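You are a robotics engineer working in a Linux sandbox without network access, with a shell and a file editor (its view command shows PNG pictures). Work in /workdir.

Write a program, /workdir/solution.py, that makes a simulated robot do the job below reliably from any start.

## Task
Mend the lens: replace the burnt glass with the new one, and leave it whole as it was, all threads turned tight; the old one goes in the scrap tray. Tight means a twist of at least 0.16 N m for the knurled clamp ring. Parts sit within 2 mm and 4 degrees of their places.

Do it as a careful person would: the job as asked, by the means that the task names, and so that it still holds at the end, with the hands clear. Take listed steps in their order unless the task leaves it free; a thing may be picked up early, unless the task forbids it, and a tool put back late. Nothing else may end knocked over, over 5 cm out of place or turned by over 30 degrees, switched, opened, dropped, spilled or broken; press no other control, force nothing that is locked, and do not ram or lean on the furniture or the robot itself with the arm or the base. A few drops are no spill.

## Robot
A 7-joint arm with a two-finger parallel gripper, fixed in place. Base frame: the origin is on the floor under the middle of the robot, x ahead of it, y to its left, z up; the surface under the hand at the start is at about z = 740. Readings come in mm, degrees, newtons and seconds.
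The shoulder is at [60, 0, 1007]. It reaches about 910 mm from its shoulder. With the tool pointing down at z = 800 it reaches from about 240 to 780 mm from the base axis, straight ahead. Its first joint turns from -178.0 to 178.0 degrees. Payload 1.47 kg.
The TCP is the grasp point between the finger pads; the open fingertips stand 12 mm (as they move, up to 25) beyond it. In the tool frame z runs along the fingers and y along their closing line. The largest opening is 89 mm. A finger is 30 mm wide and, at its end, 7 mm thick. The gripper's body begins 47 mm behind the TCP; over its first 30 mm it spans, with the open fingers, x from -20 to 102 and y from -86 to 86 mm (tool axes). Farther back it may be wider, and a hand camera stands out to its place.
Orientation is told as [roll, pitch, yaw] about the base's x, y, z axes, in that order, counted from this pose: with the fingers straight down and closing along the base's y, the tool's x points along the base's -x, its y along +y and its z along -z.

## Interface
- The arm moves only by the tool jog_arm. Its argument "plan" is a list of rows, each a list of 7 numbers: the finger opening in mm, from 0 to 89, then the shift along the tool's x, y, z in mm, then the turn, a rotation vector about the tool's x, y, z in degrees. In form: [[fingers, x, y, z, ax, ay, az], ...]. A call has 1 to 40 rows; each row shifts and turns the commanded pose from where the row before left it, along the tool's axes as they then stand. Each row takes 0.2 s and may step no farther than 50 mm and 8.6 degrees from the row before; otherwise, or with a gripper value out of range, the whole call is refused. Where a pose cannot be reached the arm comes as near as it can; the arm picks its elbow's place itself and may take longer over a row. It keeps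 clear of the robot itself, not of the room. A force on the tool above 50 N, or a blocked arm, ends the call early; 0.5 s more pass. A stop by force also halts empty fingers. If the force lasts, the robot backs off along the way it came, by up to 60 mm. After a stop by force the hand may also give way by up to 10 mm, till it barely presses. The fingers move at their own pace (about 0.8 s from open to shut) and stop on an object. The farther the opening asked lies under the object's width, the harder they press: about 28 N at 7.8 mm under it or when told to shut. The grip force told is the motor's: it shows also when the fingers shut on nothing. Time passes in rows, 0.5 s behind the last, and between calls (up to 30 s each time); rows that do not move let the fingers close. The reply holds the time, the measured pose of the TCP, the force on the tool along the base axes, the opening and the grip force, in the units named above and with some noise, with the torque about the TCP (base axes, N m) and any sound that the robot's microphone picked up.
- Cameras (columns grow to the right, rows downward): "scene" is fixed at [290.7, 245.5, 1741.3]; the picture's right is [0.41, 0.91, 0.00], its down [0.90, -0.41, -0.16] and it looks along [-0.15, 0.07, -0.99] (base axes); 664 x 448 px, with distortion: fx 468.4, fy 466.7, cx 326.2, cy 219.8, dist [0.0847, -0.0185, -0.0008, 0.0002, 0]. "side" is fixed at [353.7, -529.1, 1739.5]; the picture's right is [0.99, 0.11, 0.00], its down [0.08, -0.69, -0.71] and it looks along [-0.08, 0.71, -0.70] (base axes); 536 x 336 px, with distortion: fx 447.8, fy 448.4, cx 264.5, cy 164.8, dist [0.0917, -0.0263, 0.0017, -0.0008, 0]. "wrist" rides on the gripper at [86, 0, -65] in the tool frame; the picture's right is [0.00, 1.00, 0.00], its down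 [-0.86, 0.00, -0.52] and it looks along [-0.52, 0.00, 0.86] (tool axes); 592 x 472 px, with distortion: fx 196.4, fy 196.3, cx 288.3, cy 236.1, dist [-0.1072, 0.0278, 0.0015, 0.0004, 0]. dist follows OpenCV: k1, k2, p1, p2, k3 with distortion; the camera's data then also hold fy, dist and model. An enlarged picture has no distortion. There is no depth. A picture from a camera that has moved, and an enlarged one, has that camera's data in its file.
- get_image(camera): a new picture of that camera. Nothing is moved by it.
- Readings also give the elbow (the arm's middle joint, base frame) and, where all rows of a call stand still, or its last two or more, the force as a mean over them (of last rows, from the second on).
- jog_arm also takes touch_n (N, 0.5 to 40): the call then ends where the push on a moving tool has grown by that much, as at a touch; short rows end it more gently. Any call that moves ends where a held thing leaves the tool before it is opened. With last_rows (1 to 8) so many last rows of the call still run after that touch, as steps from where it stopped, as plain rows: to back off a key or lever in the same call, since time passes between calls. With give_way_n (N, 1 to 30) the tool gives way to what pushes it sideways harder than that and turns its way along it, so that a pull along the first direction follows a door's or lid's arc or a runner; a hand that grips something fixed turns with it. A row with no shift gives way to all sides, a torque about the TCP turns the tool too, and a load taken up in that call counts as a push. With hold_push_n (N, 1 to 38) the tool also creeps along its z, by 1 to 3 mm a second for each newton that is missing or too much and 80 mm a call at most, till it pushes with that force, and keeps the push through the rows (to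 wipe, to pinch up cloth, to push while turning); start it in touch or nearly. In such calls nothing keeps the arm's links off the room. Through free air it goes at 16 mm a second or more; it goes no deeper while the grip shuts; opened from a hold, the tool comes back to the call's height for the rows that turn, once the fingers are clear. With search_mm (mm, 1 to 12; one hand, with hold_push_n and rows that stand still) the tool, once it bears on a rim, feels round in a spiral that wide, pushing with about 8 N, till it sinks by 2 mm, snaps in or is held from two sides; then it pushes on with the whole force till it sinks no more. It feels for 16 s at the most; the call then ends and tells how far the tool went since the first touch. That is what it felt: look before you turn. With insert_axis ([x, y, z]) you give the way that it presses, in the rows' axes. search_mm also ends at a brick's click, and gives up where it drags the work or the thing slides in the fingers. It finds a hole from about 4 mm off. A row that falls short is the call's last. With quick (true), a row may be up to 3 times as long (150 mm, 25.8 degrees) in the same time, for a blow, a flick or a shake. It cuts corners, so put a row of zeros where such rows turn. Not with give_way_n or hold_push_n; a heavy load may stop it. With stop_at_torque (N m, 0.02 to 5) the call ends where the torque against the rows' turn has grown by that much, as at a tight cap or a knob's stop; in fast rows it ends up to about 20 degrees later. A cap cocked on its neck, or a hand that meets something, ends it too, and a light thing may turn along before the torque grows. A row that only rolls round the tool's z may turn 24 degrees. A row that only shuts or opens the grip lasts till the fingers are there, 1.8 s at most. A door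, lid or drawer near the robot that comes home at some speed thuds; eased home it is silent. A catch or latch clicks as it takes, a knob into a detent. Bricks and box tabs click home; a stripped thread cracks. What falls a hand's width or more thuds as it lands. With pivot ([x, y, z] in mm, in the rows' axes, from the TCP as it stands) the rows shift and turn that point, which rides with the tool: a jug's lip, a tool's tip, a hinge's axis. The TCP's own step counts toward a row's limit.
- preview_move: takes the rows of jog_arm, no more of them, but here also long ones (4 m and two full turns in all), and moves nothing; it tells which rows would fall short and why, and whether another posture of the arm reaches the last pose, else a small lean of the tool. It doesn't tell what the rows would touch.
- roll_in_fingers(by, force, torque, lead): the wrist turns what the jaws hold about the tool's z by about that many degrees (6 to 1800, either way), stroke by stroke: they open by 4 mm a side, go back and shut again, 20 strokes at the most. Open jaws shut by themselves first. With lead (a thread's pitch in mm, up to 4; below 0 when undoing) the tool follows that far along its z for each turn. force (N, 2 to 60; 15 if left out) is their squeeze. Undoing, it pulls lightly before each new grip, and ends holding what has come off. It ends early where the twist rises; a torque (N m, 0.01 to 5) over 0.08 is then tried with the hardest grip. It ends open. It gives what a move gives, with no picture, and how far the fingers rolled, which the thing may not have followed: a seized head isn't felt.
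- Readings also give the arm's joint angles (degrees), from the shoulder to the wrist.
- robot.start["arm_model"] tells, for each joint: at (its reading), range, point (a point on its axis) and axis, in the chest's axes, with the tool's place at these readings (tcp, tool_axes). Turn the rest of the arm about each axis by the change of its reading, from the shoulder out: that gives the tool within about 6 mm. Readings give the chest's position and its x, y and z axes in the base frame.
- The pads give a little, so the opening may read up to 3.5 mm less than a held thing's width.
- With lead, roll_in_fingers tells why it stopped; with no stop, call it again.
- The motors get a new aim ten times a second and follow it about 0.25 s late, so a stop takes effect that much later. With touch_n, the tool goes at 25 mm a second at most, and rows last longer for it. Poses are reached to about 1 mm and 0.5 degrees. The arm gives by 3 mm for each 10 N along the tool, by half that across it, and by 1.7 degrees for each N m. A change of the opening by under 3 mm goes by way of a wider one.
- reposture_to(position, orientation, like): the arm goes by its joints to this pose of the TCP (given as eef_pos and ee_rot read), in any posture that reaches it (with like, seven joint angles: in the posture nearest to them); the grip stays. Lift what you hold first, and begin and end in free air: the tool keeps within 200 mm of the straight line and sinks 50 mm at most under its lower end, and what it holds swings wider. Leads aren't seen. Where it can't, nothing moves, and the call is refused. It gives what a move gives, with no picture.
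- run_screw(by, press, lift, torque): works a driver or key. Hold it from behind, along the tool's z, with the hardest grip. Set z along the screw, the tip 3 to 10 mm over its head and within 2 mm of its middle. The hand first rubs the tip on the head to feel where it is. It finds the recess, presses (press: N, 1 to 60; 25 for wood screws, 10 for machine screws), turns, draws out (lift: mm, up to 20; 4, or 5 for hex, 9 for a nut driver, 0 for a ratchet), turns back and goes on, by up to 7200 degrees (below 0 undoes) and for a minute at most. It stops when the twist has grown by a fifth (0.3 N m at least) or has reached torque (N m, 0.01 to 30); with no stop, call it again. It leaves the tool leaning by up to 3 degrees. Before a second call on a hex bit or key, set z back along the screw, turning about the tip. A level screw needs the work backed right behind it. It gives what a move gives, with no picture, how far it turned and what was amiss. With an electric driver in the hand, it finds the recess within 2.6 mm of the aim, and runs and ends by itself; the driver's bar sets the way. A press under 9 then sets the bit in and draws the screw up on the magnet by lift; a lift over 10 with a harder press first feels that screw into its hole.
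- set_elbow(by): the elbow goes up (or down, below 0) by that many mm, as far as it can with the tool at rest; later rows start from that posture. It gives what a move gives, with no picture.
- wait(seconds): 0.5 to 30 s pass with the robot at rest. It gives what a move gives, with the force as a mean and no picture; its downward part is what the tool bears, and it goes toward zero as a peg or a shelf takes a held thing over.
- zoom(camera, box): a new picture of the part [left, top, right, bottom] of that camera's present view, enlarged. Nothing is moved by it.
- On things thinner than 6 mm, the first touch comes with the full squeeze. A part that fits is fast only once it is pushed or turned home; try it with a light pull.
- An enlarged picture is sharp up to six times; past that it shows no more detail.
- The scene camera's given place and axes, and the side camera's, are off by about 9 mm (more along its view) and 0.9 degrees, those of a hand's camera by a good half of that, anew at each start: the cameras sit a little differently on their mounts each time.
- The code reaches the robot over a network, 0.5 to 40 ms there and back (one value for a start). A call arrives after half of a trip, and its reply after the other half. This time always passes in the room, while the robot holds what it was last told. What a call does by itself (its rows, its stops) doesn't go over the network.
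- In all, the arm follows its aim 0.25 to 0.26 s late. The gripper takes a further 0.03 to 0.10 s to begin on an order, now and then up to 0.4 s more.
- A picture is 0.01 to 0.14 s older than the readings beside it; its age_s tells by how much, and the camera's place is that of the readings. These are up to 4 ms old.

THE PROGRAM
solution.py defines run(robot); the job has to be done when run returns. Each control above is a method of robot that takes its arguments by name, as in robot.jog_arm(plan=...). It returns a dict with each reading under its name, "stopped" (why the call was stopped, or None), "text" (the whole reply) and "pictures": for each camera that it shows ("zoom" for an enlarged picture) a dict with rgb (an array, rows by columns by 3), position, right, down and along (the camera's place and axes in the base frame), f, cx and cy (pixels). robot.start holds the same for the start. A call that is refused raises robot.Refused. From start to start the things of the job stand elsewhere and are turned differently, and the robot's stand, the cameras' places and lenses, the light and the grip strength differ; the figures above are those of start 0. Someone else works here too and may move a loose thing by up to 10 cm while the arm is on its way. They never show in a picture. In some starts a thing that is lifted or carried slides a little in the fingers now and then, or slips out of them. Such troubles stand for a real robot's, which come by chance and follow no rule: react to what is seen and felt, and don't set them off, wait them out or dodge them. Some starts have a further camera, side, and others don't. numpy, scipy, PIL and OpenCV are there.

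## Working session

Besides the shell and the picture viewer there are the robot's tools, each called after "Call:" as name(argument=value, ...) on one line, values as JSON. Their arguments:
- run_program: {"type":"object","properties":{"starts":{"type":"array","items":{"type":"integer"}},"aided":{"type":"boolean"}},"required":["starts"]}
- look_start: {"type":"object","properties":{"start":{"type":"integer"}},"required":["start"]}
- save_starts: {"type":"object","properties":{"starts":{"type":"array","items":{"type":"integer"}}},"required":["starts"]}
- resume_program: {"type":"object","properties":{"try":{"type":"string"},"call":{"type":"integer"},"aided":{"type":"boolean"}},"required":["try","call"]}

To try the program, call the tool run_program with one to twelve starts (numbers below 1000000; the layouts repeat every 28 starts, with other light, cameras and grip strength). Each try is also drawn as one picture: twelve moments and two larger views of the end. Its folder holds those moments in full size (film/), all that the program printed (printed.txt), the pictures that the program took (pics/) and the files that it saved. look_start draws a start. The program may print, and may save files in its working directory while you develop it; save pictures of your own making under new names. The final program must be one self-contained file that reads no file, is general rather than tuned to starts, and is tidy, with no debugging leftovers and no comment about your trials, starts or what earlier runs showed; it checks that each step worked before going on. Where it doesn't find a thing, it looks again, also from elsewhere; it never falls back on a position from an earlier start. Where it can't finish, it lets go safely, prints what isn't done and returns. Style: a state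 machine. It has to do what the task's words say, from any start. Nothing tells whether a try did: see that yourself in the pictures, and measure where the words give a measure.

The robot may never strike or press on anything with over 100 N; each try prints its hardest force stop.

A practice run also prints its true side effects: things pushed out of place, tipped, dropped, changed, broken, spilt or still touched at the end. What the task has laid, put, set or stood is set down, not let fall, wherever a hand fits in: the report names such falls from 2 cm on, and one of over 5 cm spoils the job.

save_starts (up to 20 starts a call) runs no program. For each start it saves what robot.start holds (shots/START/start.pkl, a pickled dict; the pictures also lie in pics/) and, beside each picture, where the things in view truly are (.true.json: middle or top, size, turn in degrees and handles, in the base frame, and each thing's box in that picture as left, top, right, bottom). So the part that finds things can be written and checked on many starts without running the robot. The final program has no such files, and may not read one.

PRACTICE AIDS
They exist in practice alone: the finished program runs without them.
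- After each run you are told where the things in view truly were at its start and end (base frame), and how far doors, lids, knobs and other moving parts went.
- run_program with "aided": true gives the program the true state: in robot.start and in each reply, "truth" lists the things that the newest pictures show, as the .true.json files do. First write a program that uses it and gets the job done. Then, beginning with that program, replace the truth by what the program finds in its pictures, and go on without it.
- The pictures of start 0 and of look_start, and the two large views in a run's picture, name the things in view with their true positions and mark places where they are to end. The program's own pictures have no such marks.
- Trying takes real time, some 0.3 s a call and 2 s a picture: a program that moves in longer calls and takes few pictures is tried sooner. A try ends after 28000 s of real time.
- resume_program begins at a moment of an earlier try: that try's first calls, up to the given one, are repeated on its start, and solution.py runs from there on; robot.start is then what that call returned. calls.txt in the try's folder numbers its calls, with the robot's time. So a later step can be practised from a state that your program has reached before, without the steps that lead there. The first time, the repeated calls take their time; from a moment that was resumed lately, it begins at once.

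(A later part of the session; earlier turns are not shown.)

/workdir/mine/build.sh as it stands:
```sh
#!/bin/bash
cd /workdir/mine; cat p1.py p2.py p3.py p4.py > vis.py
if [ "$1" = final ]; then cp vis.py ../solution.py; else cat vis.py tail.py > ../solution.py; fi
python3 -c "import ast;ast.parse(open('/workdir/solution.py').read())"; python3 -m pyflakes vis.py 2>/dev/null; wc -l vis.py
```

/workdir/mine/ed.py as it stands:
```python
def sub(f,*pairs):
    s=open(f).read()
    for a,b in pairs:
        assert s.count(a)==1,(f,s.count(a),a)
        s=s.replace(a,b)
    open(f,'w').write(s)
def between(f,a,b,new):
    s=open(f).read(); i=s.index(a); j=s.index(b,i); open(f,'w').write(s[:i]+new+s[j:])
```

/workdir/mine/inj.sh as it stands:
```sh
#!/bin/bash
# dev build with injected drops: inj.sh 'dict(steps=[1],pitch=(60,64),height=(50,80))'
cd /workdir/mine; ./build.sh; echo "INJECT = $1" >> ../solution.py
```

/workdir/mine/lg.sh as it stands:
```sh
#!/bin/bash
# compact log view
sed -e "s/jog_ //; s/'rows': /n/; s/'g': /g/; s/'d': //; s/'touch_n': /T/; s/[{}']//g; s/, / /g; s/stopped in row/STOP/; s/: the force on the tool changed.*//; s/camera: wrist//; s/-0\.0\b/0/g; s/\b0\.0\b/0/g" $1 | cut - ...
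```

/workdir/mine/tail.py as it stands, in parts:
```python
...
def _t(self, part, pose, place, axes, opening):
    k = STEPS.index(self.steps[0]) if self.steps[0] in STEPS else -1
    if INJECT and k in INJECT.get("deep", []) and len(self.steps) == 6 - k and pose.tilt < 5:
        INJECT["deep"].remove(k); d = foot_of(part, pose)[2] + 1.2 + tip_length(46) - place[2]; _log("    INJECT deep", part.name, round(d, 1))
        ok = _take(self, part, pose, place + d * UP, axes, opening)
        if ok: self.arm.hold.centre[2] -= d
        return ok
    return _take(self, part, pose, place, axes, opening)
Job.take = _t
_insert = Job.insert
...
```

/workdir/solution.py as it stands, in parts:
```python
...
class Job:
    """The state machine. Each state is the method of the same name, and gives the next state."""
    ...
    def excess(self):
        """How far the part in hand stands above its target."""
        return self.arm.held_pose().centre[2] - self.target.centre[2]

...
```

```bash
cd /workdir; for s in 206 207 208; do echo == $s; mine/lg.sh runs/038_start$s/log.txt 170 | awk '/INJECT false/{p=1;n=0} p{print; n++} /STATE (carry|unscrew|check|screw_on)/{ if(p) p=0}' ; done
```

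```text
== 206
    INJECT false hold new glass 2.2
STATE insert new glass LENS cpu 19
  128 n2 g0.0 [0.7 -0.1 14.8 0 0 0] t258.9 p[291.7 547.8 842.6] r[-0.6 0.2 16.7] F[-0.2 -0.8 -0.5] Mz0.03 w45.5 g27.4 j7 -125.8 
      TRUTH new glass [294.0 549.0 834.0] -> [293.0 548.0 819.0] tilt 0 yaw 77.0
  129 n1 g0.0 [-0.5 0 0.6 0 -0.1 0] t259.6 p[292.6 548.3 842.5] r[-0.6 0.1 16.7] F[-0.3 0.7 -0.5] Mz-0.02 w45.5 g27.7 j7 -125.9 
  130 n1 g0.0 [0.5 -0.3 0.5 0 0 0] t260.4 p[292.6 547.2 841.3] r[-0.6 0.1 16.6] F[-0.3 -0.4 0.6] Mz0.01 w45.5 g27.5 j7 -125.9 
  131 n1 g0.0 [0.2 0.8 -0.7 0 0 -0.1] t261.1 p[292.0 548.4 842.2] r[-0.6 0.1 16.7] F[-1.1 0 -0.9] Mz0.02 w45.5 g27.8 j7 -125.8 
  132 T4.0 n13 g0.0 [0 0.1 12.5 0 0 0] t263.5 p[291.8 548.0 836.6] r[-0.6 -0.3 16.7] F[0 -0.4 1.0] Mz0.01 w45.5 g27.5 j7 -125.4 STOP 9
      TRUTH new glass [293.0 548.0 819.0] -> [293.0 548.0 814.0] tilt 0 yaw 77.0
  133 hold_push_n: 8.0 search_mm: 2.5 n3 g0.0 [0 0 0 0 0 0] t270.4 p[292.4 547.2 836.0] r[0 -0.7 17.8] F[0.27 -1.13 7.17] Mz0.02 w45.5 g26.8 j7 -126.2 the tool went since
  134 n1 g0.0 [0 0.7 -0.4 0.6 0.8 0] t271.1 p[292.5 547.6 836.1] r[-0.8 0.1 17.8] F[0.1 1.4 -0.6] Mz0.02 w45.5 g27.8 j7 -126.3 
  135 n1 g0.0 [0.2 0.4 -0.3 -0.2 0 0] t271.9 p[292.0 547.6 836.8] r[-0.7 -0.1 17.8] F[0.9 2.3 -0.5] Mz-0.01 w45.5 g27.3 j7 -126.2 
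  136 n1 g0.0 [-0.3 0.2 0.4 -0.1 0.2 0] t272.6 p[292.1 547.5 836.3] r[-0.4 0.1 17.8] F[0.8 -0.9 -0.6] Mz-0.02 w45.5 g27.6 j7 -126.4 
  137 n2 g60.0 [0 0 0 0 0 0] t273.7 p[291.8 548.1 836.1] r[-0.4 0.2 17.8] F[-0.15 0.04 0.17] Mz0.01 w59.4 g0.0 j7 -126.4 
  138 n6 g60.0 [0 0 -38.5 0 0 0] t275.4 p[291.6 548.4 875.3] r[-0.4 0.1 17.8] F[-0.1 -0.8 0.1] Mz0.0 w59.4 g0.1 j7 -126.7 
STATE check new glass LENS cpu 19
    INJECT false hold thrust ring 2.2
STATE insert thrust ring LENS cpu 19
  150 n2 g0.0 [0.2 -0.5 15.5 -0.2 0.1 0] t293.5 p[294.0 548.1 851.9] r[0.3 0.1 17.8] F[0.6 0.2 -0.2] Mz0.01 w45.6 g27.1 j7 -126.4 
      TRUTH green thrust ring [294.0 549.0 844.0] -> [293.0 548.0 828.0] tilt 0 yaw -45.0
  151 n1 g0.0 [-0.6 0.2 -0.7 0.4 0 0] t294.3 p[295.1 548.5 853.1] r[-0.2 0 17.8] F[0 0.3 -0.7] Mz-0.02 w45.6 g27.3 j7 -126.2 
  152 n1 g0.0 [0.6 0.2 0.5 -0.1 0.1 0] t295.1 p[294.4 548.1 852.9] r[-0.3 0.1 17.8] F[-0.4 0.2 0] Mz-0.02 w45.6 g27.8 j7 -126.8 
  153 T4.0 n13 g0.0 [0 0.1 12.5 0 0 0] t297.7 p[294.4 548.9 847.7] r[-0.2 0 17.8] F[0.1 -0.3 1.2] Mz-0.05 w45.6 g27.6 j7 -126.7 STOP 10
      TRUTH green thrust ring [293.0 548.0 829.0] -> [294.0 548.0 824.0] tilt 0 yaw -45.0
  154 hold_push_n: 8.0 search_mm: 2.5 n3 g0.0 [0 0 0 0 0 0] t314.8 p[294.4 546.9 845.9] r[1.1 -0.7 19.6] F[0.66 0.72 7.64] Mz-0.01 w45.6 g26.8 j7 -127.9 the tool went sin
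  155 n1 g0.0 [-0.6 1.5 -0.3 1.2 0.8 0] t315.6 p[294.8 547.6 845.9] r[0.2 0.2 18.8] F[-2.3 -0.5 8.4] Mz0.02 w45.6 g26.9 j7 -127.2 
  156 n1 g0.0 [0 1.0 -0.4 0.3 -0.1 -0.8] t316.3 p[294.9 548.1 846.0] r[-0.4 0.1 19.3] F[-0.4 -0.9 7.3] Mz0.02 w45.6 g27.3 j7 -127.3 
  157 n1 g0.0 [0.3 0.5 -0.3 -0.3 0 -0.3] t317.0 p[295.4 548.5 845.8] r[-0.4 0.1 19.8] F[-0.6 -1.5 8.5] Mz0.03 w45.6 g27.3 j7 -127.8 
  158 n1 g0.0 [0.9 0.3 -0.5 -0.3 0 0.2] t317.8 p[295.4 548.3 845.7] r[0 0 19.8] F[-0.5 -0.8 6.8] Mz0.01 w45.6 g26.8 j7 -127.8 
  159 n1 g0.0 [0.8 0.5 -0.6 0.1 0.1 0.2] t318.5 p[295.1 548.5 845.8] r[-0.2 0.2 19.1] F[2.2 -0.5 4.5] Mz-0.04 w45.6 g27.4 j7 -127.2 
  160 n1 g0.0 [0.6 0.2 -0.5 -0.1 -0.1 -0.5] t319.2 p[294.3 548.6 845.7] r[0 0 19.5] F[1.0 0.8 5.4] Mz-0.03 w45.6 g27.3 j7 -127.5 
  161 n2 g60.0 [0 0 0 0 0 0] t320.8 p[294.2 548.5 845.7] r[0 0.1 19.4] F[-0.08 0.2 0.15] Mz-0.02 w59.5 g0.1 j7 -127.5 
  162 n6 g60.0 [0 0 -38.0 0 0 0] t322.5 p[292.5 547.9 881.3] r[-0.4 0.5 19.9] F[-0.1 0.9 -0.5] Mz0.01 w59.5 g0.0 j7 -128.2 
STATE check thrust ring LENS cpu 19
    INJECT false hold clamp ring 2.2
STATE insert clamp ring LENS cpu 20
  178 n3 g0.0 [-0.2 -0.1 20.8 0.1 -0.2 0] t345.4 p[293.6 548.7 863.7] r[-0.4 0.1 19.9] F[0.4 0.1 -0.7] Mz0.01 w58.6 g27.7 j7 -127.2 
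      TRUTH knurled clamp ring [293.0 548.0 868.0] -> [293.0 548.0 848.0] tilt 0 yaw 143.0
  179 T4.0 n31 g0.0 [-0.1 0.2 30.5 0 0 0] t351.0 p[294.2 548.4 840.2] r[-0.3 0 19.9] F[0 -0.8 0.1] Mz0.01 w58.5 g28.2 j7 -126.8 STOP 26
      TRUTH knurled clamp ring [293.0 548.0 848.0] -> [293.0 548.0 824.0] tilt 0 yaw 143.0
  180 hold_push_n: 8.0 search_mm: 2.5 n3 g0.0 [0 0 0 0 0 0] t361.3 p[293.8 548.0 839.2] r[-0.2 -0.3 18.9] F[0.86 1.3 7.15] Mz-0.03 w58.5 g27.0 j7 -125.2 the tool went sin
STATE screw_on clamp ring LENS cpu 20
== 207
    INJECT false hold new glass 2.2
STATE insert new glass LENS cpu 19
  132 n2 g0.0 [0.2 -0.3 16.6 -0.1 -0.1 0] t265.4 p[258.4 512.9 841.6] r[0.2 0.5 -101.4] F[0.4 0 -0.4] Mz-0.03 w45.6 g27.8 j7 -0.6 
      TRUTH new glass [258.0 512.0 836.0] -> [258.0 513.0 819.0] tilt 1 yaw 65.0
  133 n1 g0.0 [0.2 -0.4 -0.8 -0.1 -0.1 0] t266.2 p[257.7 513.7 842.6] r[0.2 0.5 -101.4] F[0.3 -0.3 -1.0] Mz0.01 w45.6 g27.1 j7 -0.5 
  134 n1 g0.0 [-0.5 0.5 0.2 -0.1 -0.1 0] t266.9 p[258.3 512.8 842.3] r[0.2 0.5 -101.4] F[0.2 0.1 -0.8] Mz0.01 w45.6 g28.3 j7 -0.6 
  135 T4.0 n13 g0.0 [-0.1 0 12.5 0 0 0] t269.4 p[258.4 513.2 836.6] r[0.2 0.5 -101.4] F[-0.1 0 1.4] Mz0.03 w45.0 g27.5 j7 -0.4 STOP 10
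      TRUTH new glass [258.0 512.0 819.0] -> [259.0 513.0 814.0] tilt 0 yaw 65.0
  136 hold_push_n: 8.0 search_mm: 2.5 n3 g0.0 [0 0 0 0 0 0] t276.0 p[257.5 512.6 836.0] r[0.8 1.1 -101.0] F[-0.81 -1.5 7.06] Mz-0.04 w45.0 g26.8 j7 0 the tool went since 
  137 n1 g0.0 [0.6 0.5 -0.4 0.5 -0.7 0] t276.8 p[257.6 513.1 836.9] r[0.2 0.7 -101.0] F[0.5 -0.6 -0.9] Mz0.02 w45.0 g27.2 j7 -0.6 
  138 n1 g0.0 [0.1 0.4 0.5 -0.1 -0.3 0] t277.5 p[257.7 513.0 836.2] r[0.5 0.3 -101.0] F[-0.2 -0.3 -0.5] Mz-0.01 w45.0 g27.1 j7 -0.2 
  139 n1 g0.0 [0.2 0.3 -0.2 0.2 0.1 0] t278.3 p[258.4 513.5 836.1] r[-0.2 0.3 -101.1] F[0.4 -0.9 -0.3] Mz0.0 w45.0 g27.7 j7 -1.0 
  140 n1 g0.0 [-0.4 -0.3 -0.3 -0.5 0.1 -0.1] t279.0 p[258.4 513.2 837.0] r[0.6 0.3 -101.0] F[-0.6 -0.6 -1.1] Mz0.0 w45.0 g27.6 j7 -0.3 
  141 n1 g0.0 [-0.1 -0.3 0.6 0.3 0.1 0] t279.7 p[257.5 513.0 836.2] r[0.2 0.7 -101.0] F[0 0 -1.2] Mz0.0 w45.0 g27.3 j7 -0.6 
      TRUTH new glass [259.0 512.0 815.0] -> [257.0 512.0 814.0] tilt 0 yaw 66.0
  142 n1 g0.0 [0.3 0.5 -0.2 -0.1 -0.3 0] t280.5 p[258.8 513.5 835.8] r[0.2 0.7 -101.0] F[0.3 -0.3 0.1] Mz0.01 w45.0 g27.5 j7 -0.6 
      TRUTH new glass [257.0 512.0 814.0] -> [259.0 513.0 814.0] tilt 0 yaw 66.0
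  143 n1 g0.0 [-0.5 -0.7 -0.6 -0.1 -0.3 0] t281.2 p[257.8 512.8 836.7] r[0.2 0 -101.0] F[0.5 1.2 0] Mz0.01 w45.0 g27.1 j7 -0.6 
  144 n2 g60.0 [0 0 0 0 0 0] t282.4 p[257.8 512.8 836.7] r[0.2 0 -101.0] F[-0.14 0.09 -0.39] Mz0.01 w60.4 g0.0 j7 -0.6 
  145 n6 g60.0 [0 0 -38.5 0 0 0] t284.1 p[257.5 512.8 875.4] r[0.2 0 -101.0] F[0 -0.7 0.5] Mz0.0 w60.4 g0.1 j7 -1.9 
STATE check new glass LENS cpu 19
    INJECT false hold thrust ring 2.2
STATE insert thrust ring LENS cpu 20
  158 n2 g0.0 [0.6 0.4 15.9 0.1 0 0] t304.2 p[257.9 513.6 850.3] r[-0.2 0 -101.1] F[0 -0.4 0.2] Mz0.01 w45.2 g28.0 j7 -1.1 
      TRUTH green thrust ring [257.0 512.0 845.0] -> [258.0 513.0 828.0] tilt 0 yaw -45.0
  159 n1 g0.0 [-1.0 0.3 -1.2 -0.2 -0.3 -0.1] t305.0 p[258.5 512.9 852.4] r[0.1 -0.3 -101.1] F[0.3 -0.1 -0.1] Mz0.02 w45.2 g27.8 j7 -0.9 
      TRUTH green thrust ring [258.0 513.0 828.0] -> [258.0 513.0 830.0] tilt 0 yaw -45.0
  160 n1 g0.0 [-0.5 -0.4 0.9 0.1 0 -0.1] t305.8 p[257.5 512.3 851.2] r[0.1 -0.3 -101.1] F[-0.2 -0.3 -0.2] Mz0.01 w45.2 g27.9 j7 -0.9 
  161 T4.0 n13 g0.0 [0.1 0 12.5 0 0 0] t308.0 p[257.9 511.7 846.3] r[0.1 -0.3 -101.1] F[-0.9 -0.5 0.5] Mz0.02 w45.2 g27.9 j7 -0.7 STOP 9
      TRUTH green thrust ring [258.0 512.0 829.0] -> [258.0 511.0 824.0] tilt 0 yaw -45.0
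  162 hold_push_n: 8.0 search_mm: 2.5 n3 g0.0 [0 0 0 0 0 0] t325.2 p[260.1 512.2 845.3] r[-0.2 0 -99.7] F[-0.41 -0.54 7.76] Mz0.0 w45.2 g27.9 j7 -2.4 the tool went since 
      TRUTH green thrust ring [258.0 511.0 824.0] -> [260.0 512.0 824.0] tilt 1 yaw -43.0
  163 n1 g0.0 [0 -2.1 -0.4 -0.2 -0.3 0] t326.0 p[259.8 512.2 845.1] r[0.3 -0.2 -100.3] F[-2.5 3.3 5.4] Mz0.03 w45.2 g27.9 j7 -1.3 
  164 n1 g0.0 [0 -1.8 -0.6 0.3 -0.1 -0.6] t326.7 p[259.6 511.8 845.1] r[0 -0.3 -100.2] F[0.2 1.9 3.8] Mz0.04 w45.2 g28.1 j7 -1.6 
  165 n1 g0.0 [0.4 -1.7 -0.6 0 0 -0.5] t327.5 p[258.8 511.1 845.3] r[-0.2 -0.4 -99.7] F[1.0 0.9 2.7] Mz-0.01 w45.2 g27.7 j7 -2.2 
  166 n1 g0.0 [1.3 -1.0 -0.4 -0.2 0.1 0] t328.2 p[257.6 512.3 845.0] r[0.1 -0.4 -99.6] F[1.0 0.4 4.1] Mz0.01 w45.2 g27.6 j7 -1.9 
  167 n1 g0.0 [0.3 0.3 -0.7 0.1 0.1 0.1] t329.0 p[257.3 512.8 845.1] r[0 -0.5 -99.6] F[1.0 -1.1 0.5] Mz0.0 w45.2 g27.9 j7 -1.9 
  168 n1 g0.0 [-0.2 0.7 -0.6 0 0.2 0.1] t329.7 p[257.3 512.1 845.1] r[-0.1 -0.5 -99.5] F[0.3 0.5 0.4] Mz0.01 w45.2 g28.1 j7 -2.1 
  169 n1 g0.0 [0.5 0.6 -0.6 -0.1 0.2 0.2] t330.5 p[258.7 512.5 846.0] r[0 0.2 -100.1] F[0 0.5 0.3] Mz0.02 w45.2 g27.9 j7 -1.8 
      TRUTH green thrust ring [257.0 512.0 824.0] -> [259.0 512.0 824.0] tilt 1 yaw -44.0
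  170 n1 g0.0 [-0.1 -0.7 0.3 0 -0.5 -0.4] t331.2 p[258.8 512.7 846.1] r[0.3 -0.2 -99.5] F[0.7 -0.5 -0.2] Mz-0.01 w45.2 g27.6 j7 -1.8 
  171 n1 g0.0 [-0.3 -0.8 0.4 0.3 -0.1 0.2] t332.0 p[256.9 512.6 845.1] r[0 -0.5 -99.5] F[0.3 0.3 0.1] Mz0.01 w45.2 g27.4 j7 -2.0 
      TRUTH green thrust ring [259.0 512.0 824.0] -> [257.0 512.0 824.0] tilt 0 yaw -43.0
  172 n1 g0.0 [0.1 1.1 -0.6 0 0.2 0.2] t332.7 p[258.0 512.1 845.4] r[-0.4 -0.1 -100.0] F[-0.2 -0.2 0.4] Mz0.0 w45.2 g27.9 j7 -2.1 
  173 n2 g60.0 [0 0 0 0 0 0] t333.9 p[257.7 512.4 845.2] r[-0.4 -0.1 -100.0] F[-0.04 0.02 0.17] Mz0.02 w60.4 g0.2 j7 -2.0 
  174 n6 g60.0 [0 0 -38.0 0 0 0] t335.6 p[258.4 512.6 884.2] r[-0.4 -0.1 -100.1] F[-0.4 -0.6 -0.6] Mz-0.04 w60.4 g0.1 j7 -3.3 
STATE check thrust ring LENS cpu 20
    INJECT false hold clamp ring 2.2
STATE insert clamp ring LENS cpu 21
  186 n2 g0.0 [0 -0.1 19.9 0.1 0 0] t356.5 p[258.6 513.2 864.6] r[0 0.6 20.0] F[-0.2 0.1 0] Mz0.0 w59.9 g27.3 j7 -116.7 
      TRUTH knurled clamp ring [258.0 513.0 868.0] -> [258.0 513.0 848.0] tilt 1 yaw -68.0
  187 T4.0 n31 g0.0 [-0.3 0 30.5 0 0 0] t362.1 p[258.5 512.8 840.6] r[0 0.6 20.0] F[0.1 0.3 -0.1] Mz0.01 w59.9 g27.4 j7 -115.5 STOP 26
      TRUTH knurled clamp ring [258.0 513.0 848.0] -> [258.0 513.0 824.0] tilt 0 yaw -68.0
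  188 hold_push_n: 8.0 search_mm: 2.5 n3 g0.0 [0 0 0 0 0 0] t377.2 p[258.2 512.9 838.8] r[-0.3 0.3 17.2] F[0.79 -0.11 6.94] Mz-0.02 w59.9 g28.0 j7 -112.3 the tool went si
STATE screw_on clamp ring LENS cpu 21
== 208
    INJECT false hold new glass 2.2
STATE insert new glass LENS cpu 19
  135 n2 g0.0 [0.2 -0.1 15.5 0.1 0.1 0] t264.1 p[293.2 478.2 842.2] r[-0.4 0.8 -105.9] F[0.5 -0.3 0.4] Mz0.0 w45.6 g27.2 j7 -13.5 
      TRUTH new glass [294.0 477.0 835.0] -> [293.0 478.0 820.0] tilt 1 yaw 67.0
  136 n1 g0.0 [-0.6 0.7 0.5 -0.4 -0.1 -0.1] t264.8 p[294.1 477.2 840.9] r[0.1 0.5 -105.8] F[1.2 -0.2 0.1] Mz0.01 w45.6 g27.0 j7 -13.1 
      TRUTH new glass [293.0 478.0 820.0] -> [294.0 477.0 818.0] tilt 0 yaw 67.0
  137 T4.0 n13 g0.0 [-0.1 0 12.5 0 0 0] t267.0 p[294.3 477.2 836.1] r[0 0.5 -105.8] F[-0.1 0 1.1] Mz0.04 w45.6 g26.5 j7 -13.2 STOP 9
      TRUTH new glass [294.0 477.0 818.0] -> [294.0 477.0 814.0] tilt 0 yaw 67.0
  138 hold_push_n: 8.0 search_mm: 2.5 n3 g0.0 [0 0 0 0 0 0] t284.1 p[294.5 477.3 835.7] r[-0.2 1.0 -102.7] F[-0.8 -0.23 7.57] Mz-0.08 w45.2 g26.4 j7 -15.9 the tool went s
  139 n1 g0.0 [0 -0.8 -0.4 -0.2 -0.3 0] t284.8 p[294.5 477.6 835.7] r[-0.3 0.9 -103.4] F[-5.6 -2.5 7.8] Mz0.02 w45.2 g25.7 j7 -15.2 
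  140 n1 g0.0 [-0.3 -0.7 -0.4 -0.3 -0.2 -0.7] t285.5 p[294.5 477.6 835.6] r[-0.1 0.7 -103.2] F[-5.0 -0.9 5.2] Mz-0.03 w45.2 g25.6 j7 -15.1 
  141 n1 g0.0 [-0.3 -0.7 -0.5 -0.1 0 -0.5] t286.2 p[294.4 477.7 835.7] r[0.1 0.6 -102.7] F[-4.1 -0.3 4.7] Mz-0.11 w45.2 g25.8 j7 -15.4 
  142 n1 g0.0 [-0.4 -0.6 -0.4 0.1 0.1 0] t287.0 p[294.4 477.5 835.7] r[-0.1 0.7 -102.5] F[-3.3 0.7 3.6] Mz0.04 w45.2 g26.5 j7 -15.8 
  143 n1 g0.0 [-0.2 -0.7 -0.4 -0.1 0 0.2] t287.7 p[294.4 477.5 835.6] r[-0.1 0.7 -102.6] F[-2.7 0.6 2.5] Mz0.0 w45.2 g26.8 j7 -15.7 
  144 n1 g0.0 [-0.2 -0.7 -0.5 -0.1 0 0.1] t288.5 p[294.3 477.0 835.8] r[0.1 1.1 -103.0] F[-0.8 1.7 2.8] Mz-0.06 w45.2 g26.8 j7 -15.2 
  145 n1 g0.0 [0.3 -0.7 -0.3 0.1 -0.4 -0.3] t289.2 p[294.2 477.0 835.7] r[0.1 0.3 -103.0] F[-1.4 0 1.7] Mz0.01 w45.2 g26.9 j7 -15.0 
  146 n1 g0.0 [0.3 -0.6 -0.4 0.1 0.4 -0.3] t289.9 p[294.1 477.1 835.8] r[0.3 0.7 -102.7] F[0.2 -0.7 2.4] Mz0.04 w45.2 g26.0 j7 -15.1 
  147 n2 g60.0 [0 0 0 0 0 0] t291.0 p[293.8 477.3 835.4] r[0.3 0.7 -102.7] F[-0.37 0.14 0.11] Mz0.02 w59.9 g0.1 j7 -15.1 
  148 n6 g60.0 [0 0 -38.5 0 0 0] t292.7 p[293.3 476.7 874.4] r[0.3 0.8 -102.6] F[-0.1 -1.0 0.6] Mz0.01 w59.9 g0.1 j7 -14.6 
STATE check new glass LENS cpu 19
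    INJECT false hold thrust ring 2.2
STATE insert thrust ring LENS cpu 20
  164 n2 g0.0 [0.1 0.9 16.1 0.2 -0.1 0] t314.2 p[294.5 477.3 852.0] r[0 0.3 -102.6] F[0.4 0.3 0.3] Mz-0.01 w45.0 g27.6 j7 -14.6 
      TRUTH green thrust ring [293.0 477.0 845.0] -> [295.0 477.0 829.0] tilt 0 yaw -44.0
  165 n1 g0.0 [-0.1 -0.8 0.2 0.2 -0.2 0] t314.9 p[293.4 477.6 851.8] r[-0.4 -0.1 -102.6] F[0.3 -0.6 0.8] Mz-0.01 w45.0 g27.6 j7 -14.7 
      TRUTH green thrust ring [295.0 477.0 829.0] -> [293.0 477.0 829.0] tilt 0 yaw -44.0
  166 T4.0 n13 g0.0 [0 0.1 12.5 0 0 0] t317.0 p[293.7 477.8 846.8] r[-0.4 -0.1 -102.6] F[0 0 0.3] Mz-0.02 w45.0 g27.2 j7 -15.5 STOP 8
      TRUTH green thrust ring [293.0 477.0 829.0] -> [294.0 478.0 824.0] tilt 0 yaw -44.0
  167 hold_push_n: 8.0 search_mm: 2.5 n3 g0.0 [0 0 0 0 0 0] t334.1 p[294.4 475.6 846.0] r[-0.2 0.7 -100.7] F[-0.31 -0.64 7.6] Mz0.04 w45.0 g27.6 j7 -17.0 the tool went si
      TRUTH green thrust ring [294.0 478.0 824.0] -> [294.0 476.0 824.0] tilt 0 yaw -43.0
  168 n3 g0.0 [0 0 -1.0 0 0 0] t335.2 p[293.9 475.4 846.0] r[-0.2 0.7 -101.4] F[1.83 3.3 5.36] Mz0.04 w45.0 g27.2 j7 -16.1 
  169 T7.0 n9 g0.0 [0.1 0 -8.0 0 0 0] t337.6 p[292.9 474.1 849.0] r[-0.2 0.5 -101.4] F[0.7 3.5 -0.1] Mz-0.04 w45.0 g27.9 j7 -16.0 
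      TRUTH new glass [294.0 476.0 814.0] -> [293.0 476.0 816.0] tilt 6 yaw 68.0
      TRUTH green thrust ring [294.0 476.0 824.0] -> [293.0 474.0 827.0] tilt 4 yaw -44.0
STATE carry thrust ring LENS cpu 20
    INJECT false hold clamp ring 2.2
STATE insert clamp ring LENS cpu 24
  202 n2 g0.0 [-1.8 0.3 19.9 -0.3 0.2 0] t378.6 p[292.2 476.9 863.2] r[0.5 4.3 18.7] F[-0.5 1.0 -1.1] Mz0.01 w59.1 g27.2 j7 -135.9 
      TRUTH knurled clamp ring [293.0 477.0 868.0] -> [292.0 477.0 848.0] tilt 1 yaw -100.0
  203 T4.0 n31 g0.0 [-2.3 -0.3 30.4 0 0 0] t384.1 p[293.1 477.1 839.3] r[0.4 4.3 18.8] F[0.2 1.5 -0.1] Mz0.04 w59.1 g27.4 j7 -135.8 STOP 25
      TRUTH knurled clamp ring [292.0 477.0 848.0] -> [293.0 477.0 824.0] tilt 0 yaw -100.0
  204 hold_push_n: 8.0 search_mm: 2.5 n3 g0.0 [0 0 0 0 0 0] t401.2 p[292.6 477.0 838.4] r[0 3.7 16.4] F[1.0 -0.23 6.93] Mz0.04 w58.6 g27.2 j7 -132.2 the tool went since t
STATE screw_on clamp ring LENS cpu 24
```

```bash
cd /workdir; mine/lg.sh runs/038_start208/log.txt 170 | sed -n '/^  167 /,/^  200 /p'
```

```text
  167 hold_push_n: 8.0 search_mm: 2.5 n3 g0.0 [0 0 0 0 0 0] t334.1 p[294.4 475.6 846.0] r[-0.2 0.7 -100.7] F[-0.31 -0.64 7.6] Mz0.04 w45.0 g27.6 j7 -17.0 the tool went si
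      TRUTH green thrust ring [294.0 478.0 824.0] -> [294.0 476.0 824.0] tilt 0 yaw -43.0
  168 n3 g0.0 [0 0 -1.0 0 0 0] t335.2 p[293.9 475.4 846.0] r[-0.2 0.7 -101.4] F[1.83 3.3 5.36] Mz0.04 w45.0 g27.2 j7 -16.1 
  169 T7.0 n9 g0.0 [0.1 0 -8.0 0 0 0] t337.6 p[292.9 474.1 849.0] r[-0.2 0.5 -101.4] F[0.7 3.5 -0.1] Mz-0.04 w45.0 g27.9 j7 -16.0 
      TRUTH new glass [294.0 476.0 814.0] -> [293.0 476.0 816.0] tilt 6 yaw 68.0
      TRUTH green thrust ring [294.0 476.0 824.0] -> [293.0 474.0 827.0] tilt 4 yaw -44.0
STATE carry thrust ring LENS cpu 20
  170 n5 g0.0 [3.5 0.1 -16.3 0 -0.4 0] t339.1 p[293.5 475.3 864.9] r[-0.2 0.2 -101.4] F[0.15 -0.2 -0.1] Mz0.01 w45.0 g28.1 j7 -15.8 
      TRUTH new glass [293.0 476.0 816.0] -> [293.0 477.0 814.0] tilt 0 yaw 67.0
      TRUTH green thrust ring [293.0 474.0 827.0] -> [293.0 475.0 843.0] tilt 3 yaw -44.0
  171 zoom  box: [189 206 371 352]
    FIT thrust ring top [293.33 475.21 850.24] tilt 3.5 sup 0.77 like True dguess [-0.  -0.2 -1.2] cpu 0.2 err [ 0.5  0.6 -0.2] ttilt 3
  172 n4 g0.0 [3.1 -0.1 -1.6 0.4 -3.5 0] t340.6 p[294.4 478.0 867.3] r[-0.6 -3.4 -101.5] F[-0.17 -0.23 -0.23] Mz-0.02 w45.0 g27.3 j7 -15.1 
      TRUTH green thrust ring [293.0 475.0 843.0] -> [294.0 477.0 845.0] tilt 0 yaw -44.0
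    BENCH (plate ([294.0 477.0] 43.5)) (card ([478.0 570.0] 43.5)) (tray ([418.0 341.0] 144.0)) (pad ([160.0 583.0] 45.0))
    HOLD [-0.18 -0.1  14.66] [-0.057 -0.01  -0.998] target [293.6 477.4 830.9]
STATE insert thrust ring LENS cpu 20
  173 n2 g0.0 [1.1 -0.3 14.2 0 0.1 0] t341.5 p[293.5 478.4 852.3] r[-0.6 -3.4 -101.4] F[-0.5 0 0.3] Mz-0.01 w45.0 g27.6 j7 -15.0 
      TRUTH green thrust ring [294.0 477.0 845.0] -> [293.0 477.0 830.0] tilt 0 yaw -44.0
  174 n1 g0.0 [0 0.5 -0.7 0 0.1 0.1] t342.2 p[294.6 478.5 853.0] r[-0.6 -3.4 -101.5] F[-0.1 0.1 -1.5] Mz0.02 w45.0 g27.1 j7 -15.1 
  175 n1 g0.0 [-0.3 -0.6 0 0 0.1 0] t342.9 p[293.8 477.9 854.1] r[-0.6 -3.4 -101.5] F[0.5 0.6 -0.1] Mz0.03 w45.0 g27.3 j7 -15.0 
  176 n1 g0.0 [0.6 0.1 1.0 0 0.1 0] t343.6 p[293.4 478.7 852.7] r[-0.2 -3.0 -101.4] F[0.5 0.4 -0.5] Mz-0.01 w45.0 g28.0 j7 -14.7 
      TRUTH green thrust ring [293.0 477.0 832.0] -> [293.0 478.0 830.0] tilt 1 yaw -44.0
  177 n1 g0.0 [-0.2 0.7 -0.3 0.4 -0.3 0.1] t344.4 p[293.6 478.1 852.9] r[-0.6 -3.4 -101.5] F[1.1 -0.1 1.1] Mz0.0 w45.0 g27.5 j7 -15.0 
  178 T4.0 n13 g0.0 [0.7 0.1 12.5 0 0 0] t347.1 p[294.6 479.2 846.1] r[-0.6 -3.4 -101.4] F[0.3 0.4 1.1] Mz-0.03 w45.0 g27.3 j7 -15.1 STOP 11
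      TRUTH green thrust ring [293.0 477.0 831.0] -> [294.0 478.0 824.0] tilt 0 yaw -44.0
  179 n1 g0.0 [-1.0 -0.4 -0.3 0 0.1 0] t347.8 p[293.9 478.8 846.7] r[-0.6 -3.4 -101.4] F[-0.1 0.1 -0.2] Mz0.01 w45.0 g27.8 j7 -15.0 
  180 n1 g0.0 [-0.4 0.2 0.2 0 0.1 0] t348.5 p[294.1 478.8 846.1] r[-0.6 -3.4 -101.4] F[-0.2 -0.9 -0.2] Mz0.01 w45.0 g27.4 j7 -15.0 
  181 n1 g0.0 [-0.5 0 -0.4 0 0.1 0] t349.2 p[294.0 477.0 846.1] r[-1.0 -3.1 -101.4] F[0.1 -0.2 0.7] Mz-0.02 w45.0 g27.4 j7 -15.5 
      TRUTH green thrust ring [294.0 478.0 824.0] -> [294.0 476.0 824.0] tilt 0 yaw -44.0
  182 n1 g0.0 [1.3 -0.3 -0.5 -0.4 -0.2 0] t349.9 p[294.2 478.7 846.0] r[-0.2 -3.0 -101.5] F[-0.4 0.1 -0.1] Mz-0.02 w45.0 g27.2 j7 -14.8 
      TRUTH green thrust ring [294.0 476.0 824.0] -> [294.0 478.0 824.0] tilt 1 yaw -44.0
  183 n1 g0.0 [-0.4 -0.1 -0.5 0.4 -0.3 -0.1] t350.6 p[293.6 478.1 847.1] r[-0.6 -3.4 -101.5] F[-1.0 -0.4 -0.3] Mz0.0 w45.0 g27.8 j7 -15.0 
  184 n1 g0.0 [0.4 0.3 0.6 0 0.1 -0.1] t351.3 p[294.5 478.8 847.0] r[-0.6 -3.4 -101.5] F[-0.1 0.3 -0.1] Mz0.01 w45.0 g27.8 j7 -15.0 
  185 n1 g0.0 [-0.5 -0.4 0.5 0 0.1 -0.1] t352.0 p[293.4 478.1 846.1] r[-0.6 -3.4 -101.4] F[0.5 -0.6 0.2] Mz0.0 w45.0 g27.4 j7 -15.0 
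  186 n2 g60.0 [0 0 0 0 0 0] t353.1 p[293.4 478.1 846.0] r[-0.6 -3.4 -101.4] F[0.07 0.06 0.06] Mz-0.03 w60.6 g0.1 j7 -15.0 
  187 n6 g60.0 [0 0 -38.0 0 0 0] t354.8 p[294.8 480.4 884.9] r[-0.6 -3.3 -101.4] F[-0.3 -1.0 -0.1] Mz0.02 w60.6 g0.1 j7 -14.8 
STATE check thrust ring LENS cpu 20
  188 zoom  box: [213 189 349 298]
    FIT thrust ring top [293.16 477.63 831.42] tilt 0.3 sup 0.87 like True dguess [ 0.2  0.5 -0.1] cpu 0.1 err [ 0.1  0.7 -0.1] ttilt 0
PRINT The thrust ring is fitted to the lens.
STATE approach clamp ring LENS cpu 21
  189 n2 g74.0 [0 0 0 0 0 0] t356.2 p[294.8 480.6 884.8] r[-0.6 -3.4 -101.4] F[0.05 0.18 -0.05] Mz-0.04 w73.0 g0.0 j7 -14.8 
  190 n13 g74.0 [-105.6 -63.1 65.3 -0.6 3.4 0] t359.3 p[210.1 387.9 823.4] r[-0.1 0.1 -101.1] F[0.7 -1.3 0.5] Mz0.03 w73.0 g0.0 j7 -10.2 
  191 zoom  box: [207 178 360 300]
    FIT clamp ring top [211.25 387.85 770.23] tilt 3.6 sup 0.59 like True dguess [-0.1 -0.1 -1.7] cpu 0.3 err [ 0.4  0.8 -1.7] ttilt 0
  192 zoom  box: [181 157 386 320]
    FIT clamp ring top [211.13 387.89 770.35] tilt 4.1 sup 0.57 like True dguess [-0.2 -0.  -1.6] cpu 0.4 err [ 0.5  0.9 -1.6] ttilt 0
    FIT clamp ring top [211.11 387.95 771.78] tilt 0.6 sup 0.60 like True dguess [-0.2  0.  -0.1] cpu 0.5 err [ 0.  -0.2 -0.2] ttilt 0
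    FIT clamp ring top [211.02 388.01 740.23] tilt 179.3 sup 0.39 like True dguess [-0.3  0.1  0.3] cpu 0.3 err [ 0.  -0.2  0.2] ttilt 0
    FIT clamp ring top [210.9  392.24 765.61] tilt 85.3 sup 0.28 like True dguess [-16.5   4.3  -4.3] cpu 0.3 err [ -0.9 -11.7   8.3] ttilt 0
    FIT clamp ring top [215.02 403.35 784.69] tilt 35.5 sup 0.29 like True dguess [-5.5 15.4  1.4] cpu 0.2 err [-2.9  9.2 15.7] ttilt 0
    FIT clamp ring top [210.78 382.47 762.11] tilt 122.2 sup 0.22 like True dguess [-9.7 -5.5  5. ] cpu 0.3 err [ 2.4  7.8 14.6] ttilt 0
STATE grasp clamp ring LENS cpu 23
  193 T4.0 n7 g74.0 [-2.2 1.2 26.8 -0.1 3.5 0] t363.7 p[211.7 386.4 795.7] r[0.3 3.5 -101.4] F[0.8 -1.0 -0.3] Mz0.01 w73.0 g0.0 j7 -10.5 
  194 T4.0 n7 g74.0 [-0.2 -0.8 25.1 0.4 0.1 -0.3] t365.6 p[212.1 386.8 771.0] r[-0.1 3.7 -101.0] F[0.1 0.1 -0.3] Mz0.0 w73.0 g0.2 j7 -12.0 
  195 n1 g74.0 [0.8 -1.0 0.4 -0.1 -0.1 0.1] t366.3 p[210.9 387.8 769.5] r[-0.1 3.7 -101.0] F[-0.1 0.1 0.4] Mz0.01 w73.0 g0.0 j7 -11.8 
  196 n1 g74.0 [0.2 0.3 -1.1 -0.1 -0.1 0.1] t367.0 p[211.1 388.1 771.4] r[-0.1 3.8 -101.0] F[0.2 -0.9 0] Mz-0.02 w73.0 g0.1 j7 -11.8 
  197 n4 g0.0 [0 0 0 0 0 0] t368.7 p[211.1 388.1 771.4] r[-0.1 3.8 -101.4] F[0.19 0.1 0.08] Mz0.04 w59.1 g27.8 j7 -11.3 
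  198 T7.0 n9 g0.0 [0.5 0 -8.0 0 0 0] t371.0 p[211.0 389.0 779.1] r[-0.1 3.8 -101.4] F[0.3 0.5 -0.2] Mz0.02 w59.1 g27.8 j7 -11.1 
      TRUTH knurled clamp ring [211.0 388.0 756.0] -> [211.0 389.0 764.0] tilt 0 yaw 140.0
STATE carry clamp ring LENS cpu 23
  199 n21 g0.0 [8.6 99.8 -104.6 4.1 -3.7 -119.9] t375.8 p[294.2 478.1 885.4] r[0 0.4 18.6] F[0.43 -0.03 -0.43] Mz0.01 w59.1 g27.5 j7 -133.1 
      TRUTH knurled clamp ring [211.0 389.0 764.0] -> [295.0 479.0 870.0] tilt 3 yaw -100.0
  200 zoom  box: [172 198 389 370]
```

```bash
cd /workdir/mine; python3 - <<'E'
from ed import sub
sub("tail.py", ('''        self.arm.hold.centre[2] -= d
    return _insert(self)
''','''        self.excess = lambda: Job.excess(self) + d
    try:
        return _insert(self)
    finally:
        vars(self).pop("excess", None)
'''))
E
./inj.sh 'dict(steps=[],false={3:4.5,4:4.5,5:4.5})'; grep -n -A10 "^def _i(" ../solution.py
```

```text
1555 vis.py
1662:def _i(self):
1663-    k = STEPS.index(self.steps[0]) if self.steps[0] in STEPS else -1
1664-    if INJECT and k in INJECT.get("false", {}):
1665-        d = INJECT["false"].pop(k); _log("    INJECT false hold", self.part.name, d)
1666-        self.excess = lambda: Job.excess(self) + d
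1667-    try:
1668-        return _insert(self)
1669-    finally:
1670-        vars(self).pop("excess", None)
1671-Job.insert = _i
1672-_carry = Job.carry
```

Call:
run_program(starts=[209,210,211,212], aided=true)

```text
start 209: the program ran to its end; ended at 596 s after 303 calls; force stops 0; side effects: none; picture: runs/039_start209/film.png
truly, at the start (base frame, mm): new glass middle [125.0, 487.0, 753.0], turned -115.0 degrees; green thrust ring middle [258.0, 442.0, 824.0], turned -45.0 degrees; knurled clamp ring middle [258.0, 442.0, 819.0], turned -45.0 degrees; burnt glass middle [258.0, 442.0, 814.0], turned -45.0 degrees; lens scrap top [372.0, 274.0, 744.0], turned -47.0 degrees; scrap tray middle [372.0, 274.0, 752.0], turned -47.0 degrees
truly, at the end (base frame, mm): new glass middle [258.0, 442.0, 814.0], turned -112.0 degrees; green thrust ring middle [258.0, 441.0, 824.0], turned -45.0 degrees; knurled clamp ring middle [258.0, 442.0, 819.0], turned -89.0 degrees; burnt glass middle [370.0, 275.0, 751.0], turned -44.0 degrees; lens scrap top [372.0, 274.0, 744.0], turned -47.0 degrees; scrap tray middle [372.0, 274.0, 752.0], turned -47.0 degrees; lens leaflet middle [347.0, 591.0, 873.0], turned -40.0 degrees; rubber pad middle [164.0, 524.0, 744.0], turned -37.0 degrees
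The clamp ring is set aside.
The thrust ring is set aside.
The burnt glass is laid in the scrap tray.
The new glass is fitted to the lens.
The thrust ring is fitted to the lens.
The clamp ring is tight at 0.24 N m.
The clamp ring is fitted to the lens.
The lens is mended.

start 210: the program ran to its end; ended at 630 s after 322 calls; force stops 0; side effects: none; picture: runs/039_start210/film.png
truly, at the start (base frame, mm): new glass middle [229.0, 442.0, 747.0], turned 120.0 degrees; green thrust ring middle [329.0, 513.0, 824.0], turned -45.0 degrees; knurled clamp ring middle [329.0, 513.0, 819.0], turned -45.0 degrees; burnt glass middle [329.0, 513.0, 814.0], turned -45.0 degrees; lens scrap top [390.0, 327.0, 744.0], turned -41.0 degrees; scrap tray middle [390.0, 327.0, 752.0], turned -41.0 degrees; lens leaflet middle [417.0, 671.0, 873.0], turned -49.0 degrees; rubber pad middle [194.0, 619.0, 744.0], turned -45.0 degrees
truly, at the end (base frame, mm): new glass middle [329.0, 512.0, 814.0], turned -180.0 degrees; green thrust ring middle [329.0, 512.0, 824.0], turned -47.0 degrees; knurled clamp ring middle [329.0, 513.0, 819.0], turned 164.0 degrees; burnt glass middle [389.0, 327.0, 751.0], turned -165.0 degrees; lens scrap top [390.0, 327.0, 744.0], turned -41.0 degrees; scrap tray middle [390.0, 327.0, 752.0], turned -41.0 degrees; lens leaflet middle [417.0, 671.0, 873.0], turned -49.0 degrees; rubber pad middle [194.0, 619.0, 744.0], turned -45.0 degrees
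The clamp ring is set aside.
The thrust ring is set aside.
The burnt glass is laid in the scrap tray.
The new glass is set aside.
The new glass slipped out of the fingers.
The new glass is fitted to the lens.
The thrust ring is set aside.
The thrust ring is fitted to the lens.
The clamp ring is tight at 0.25 N m.
The clamp ring is fitted to the lens.
The lens is mended.

start 211: the program ran to its end; ended at 581 s after 291 calls; force stops 0; side effects: none; picture: runs/039_start211/film.png
truly, at the start (base frame, mm): new glass middle [178.0, 611.0, 752.0], turned -43.0 degrees; green thrust ring middle [258.0, 513.0, 824.0], turned -45.0 degrees; knurled clamp ring middle [258.0, 513.0, 819.0], turned -45.0 degrees; burnt glass middle [258.0, 513.0, 814.0], turned -45.0 degrees; lens scrap top [325.0, 295.0, 744.0], turned -39.0 degrees; scrap tray middle [325.0, 295.0, 752.0], turned -39.0 degrees; rubber pad middle [124.0, 619.0, 744.0], turned -45.0 degrees
truly, at the end (base frame, mm): new glass middle [258.0, 513.0, 814.0], turned -45.0 degrees; green thrust ring middle [258.0, 512.0, 824.0], turned -46.0 degrees; knurled clamp ring middle [258.0, 513.0, 819.0], turned 145.0 degrees; burnt glass middle [325.0, 295.0, 751.0], turned -159.0 degrees; lens scrap top [325.0, 295.0, 744.0], turned -39.0 degrees; scrap tray middle [325.0, 295.0, 752.0], turned -39.0 degrees; lens leaflet middle [388.0, 640.0, 873.0], turned -47.0 degrees; rubber pad middle [124.0, 619.0, 744.0], turned -45.0 degrees
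The clamp ring is set aside.
The thrust ring is set aside.
The burnt glass is laid in the scrap tray.
The new glass is fitted to the lens.
The thrust ring is fitted to the lens.
The clamp ring is tight at 0.28 N m.
The clamp ring is fitted to the lens.
The lens is mended.

start 212: the program ran to its end; ended at 716 s after 359 calls; force stops 0; side effects: none; picture: runs/039_start212/film.png
truly, at the start (base frame, mm): new glass middle [191.0, 433.0, 754.0], turned -115.0 degrees; green thrust ring middle [329.0, 442.0, 824.0], turned -45.0 degrees; knurled clamp ring middle [329.0, 442.0, 819.0], turned -45.0 degrees; burnt glass middle [329.0, 442.0, 814.0], turned -45.0 degrees; lens scrap top [468.0, 275.0, 744.0], turned -66.0 degrees; rubber pad middle [186.0, 480.0, 744.0], turned -7.0 degrees; lens leaflet middle [403.0, 619.0, 873.0], turned -48.0 degrees; scrap tray middle [468.0, 275.0, 752.0], turned -66.0 degrees
truly, at the end (base frame, mm): new glass middle [329.0, 442.0, 814.0], turned -109.0 degrees; green thrust ring middle [328.0, 442.0, 824.0], turned -43.0 degrees; knurled clamp ring middle [329.0, 442.0, 819.0], turned -134.0 degrees; burnt glass middle [466.0, 277.0, 751.0], turned -46.0 degrees; lens scrap top [468.0, 275.0, 744.0], turned -66.0 degrees; scrap tray middle [468.0, 275.0, 752.0], turned -66.0 degrees; rubber pad middle [186.0, 480.0, 744.0], turned -7.0 degrees; lens leaflet middle [403.0, 619.0, 873.0], turned -48.0 degrees
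The clamp ring is set aside.
The thrust ring is set aside.
The burnt glass is laid in the scrap tray.
The new glass is set aside.
The new glass is fitted to the lens.
The thrust ring is fitted to the lens.
The clamp ring is tight at 0.25 N m.
The clamp ring is fitted to the lens.
The lens is mended.
```

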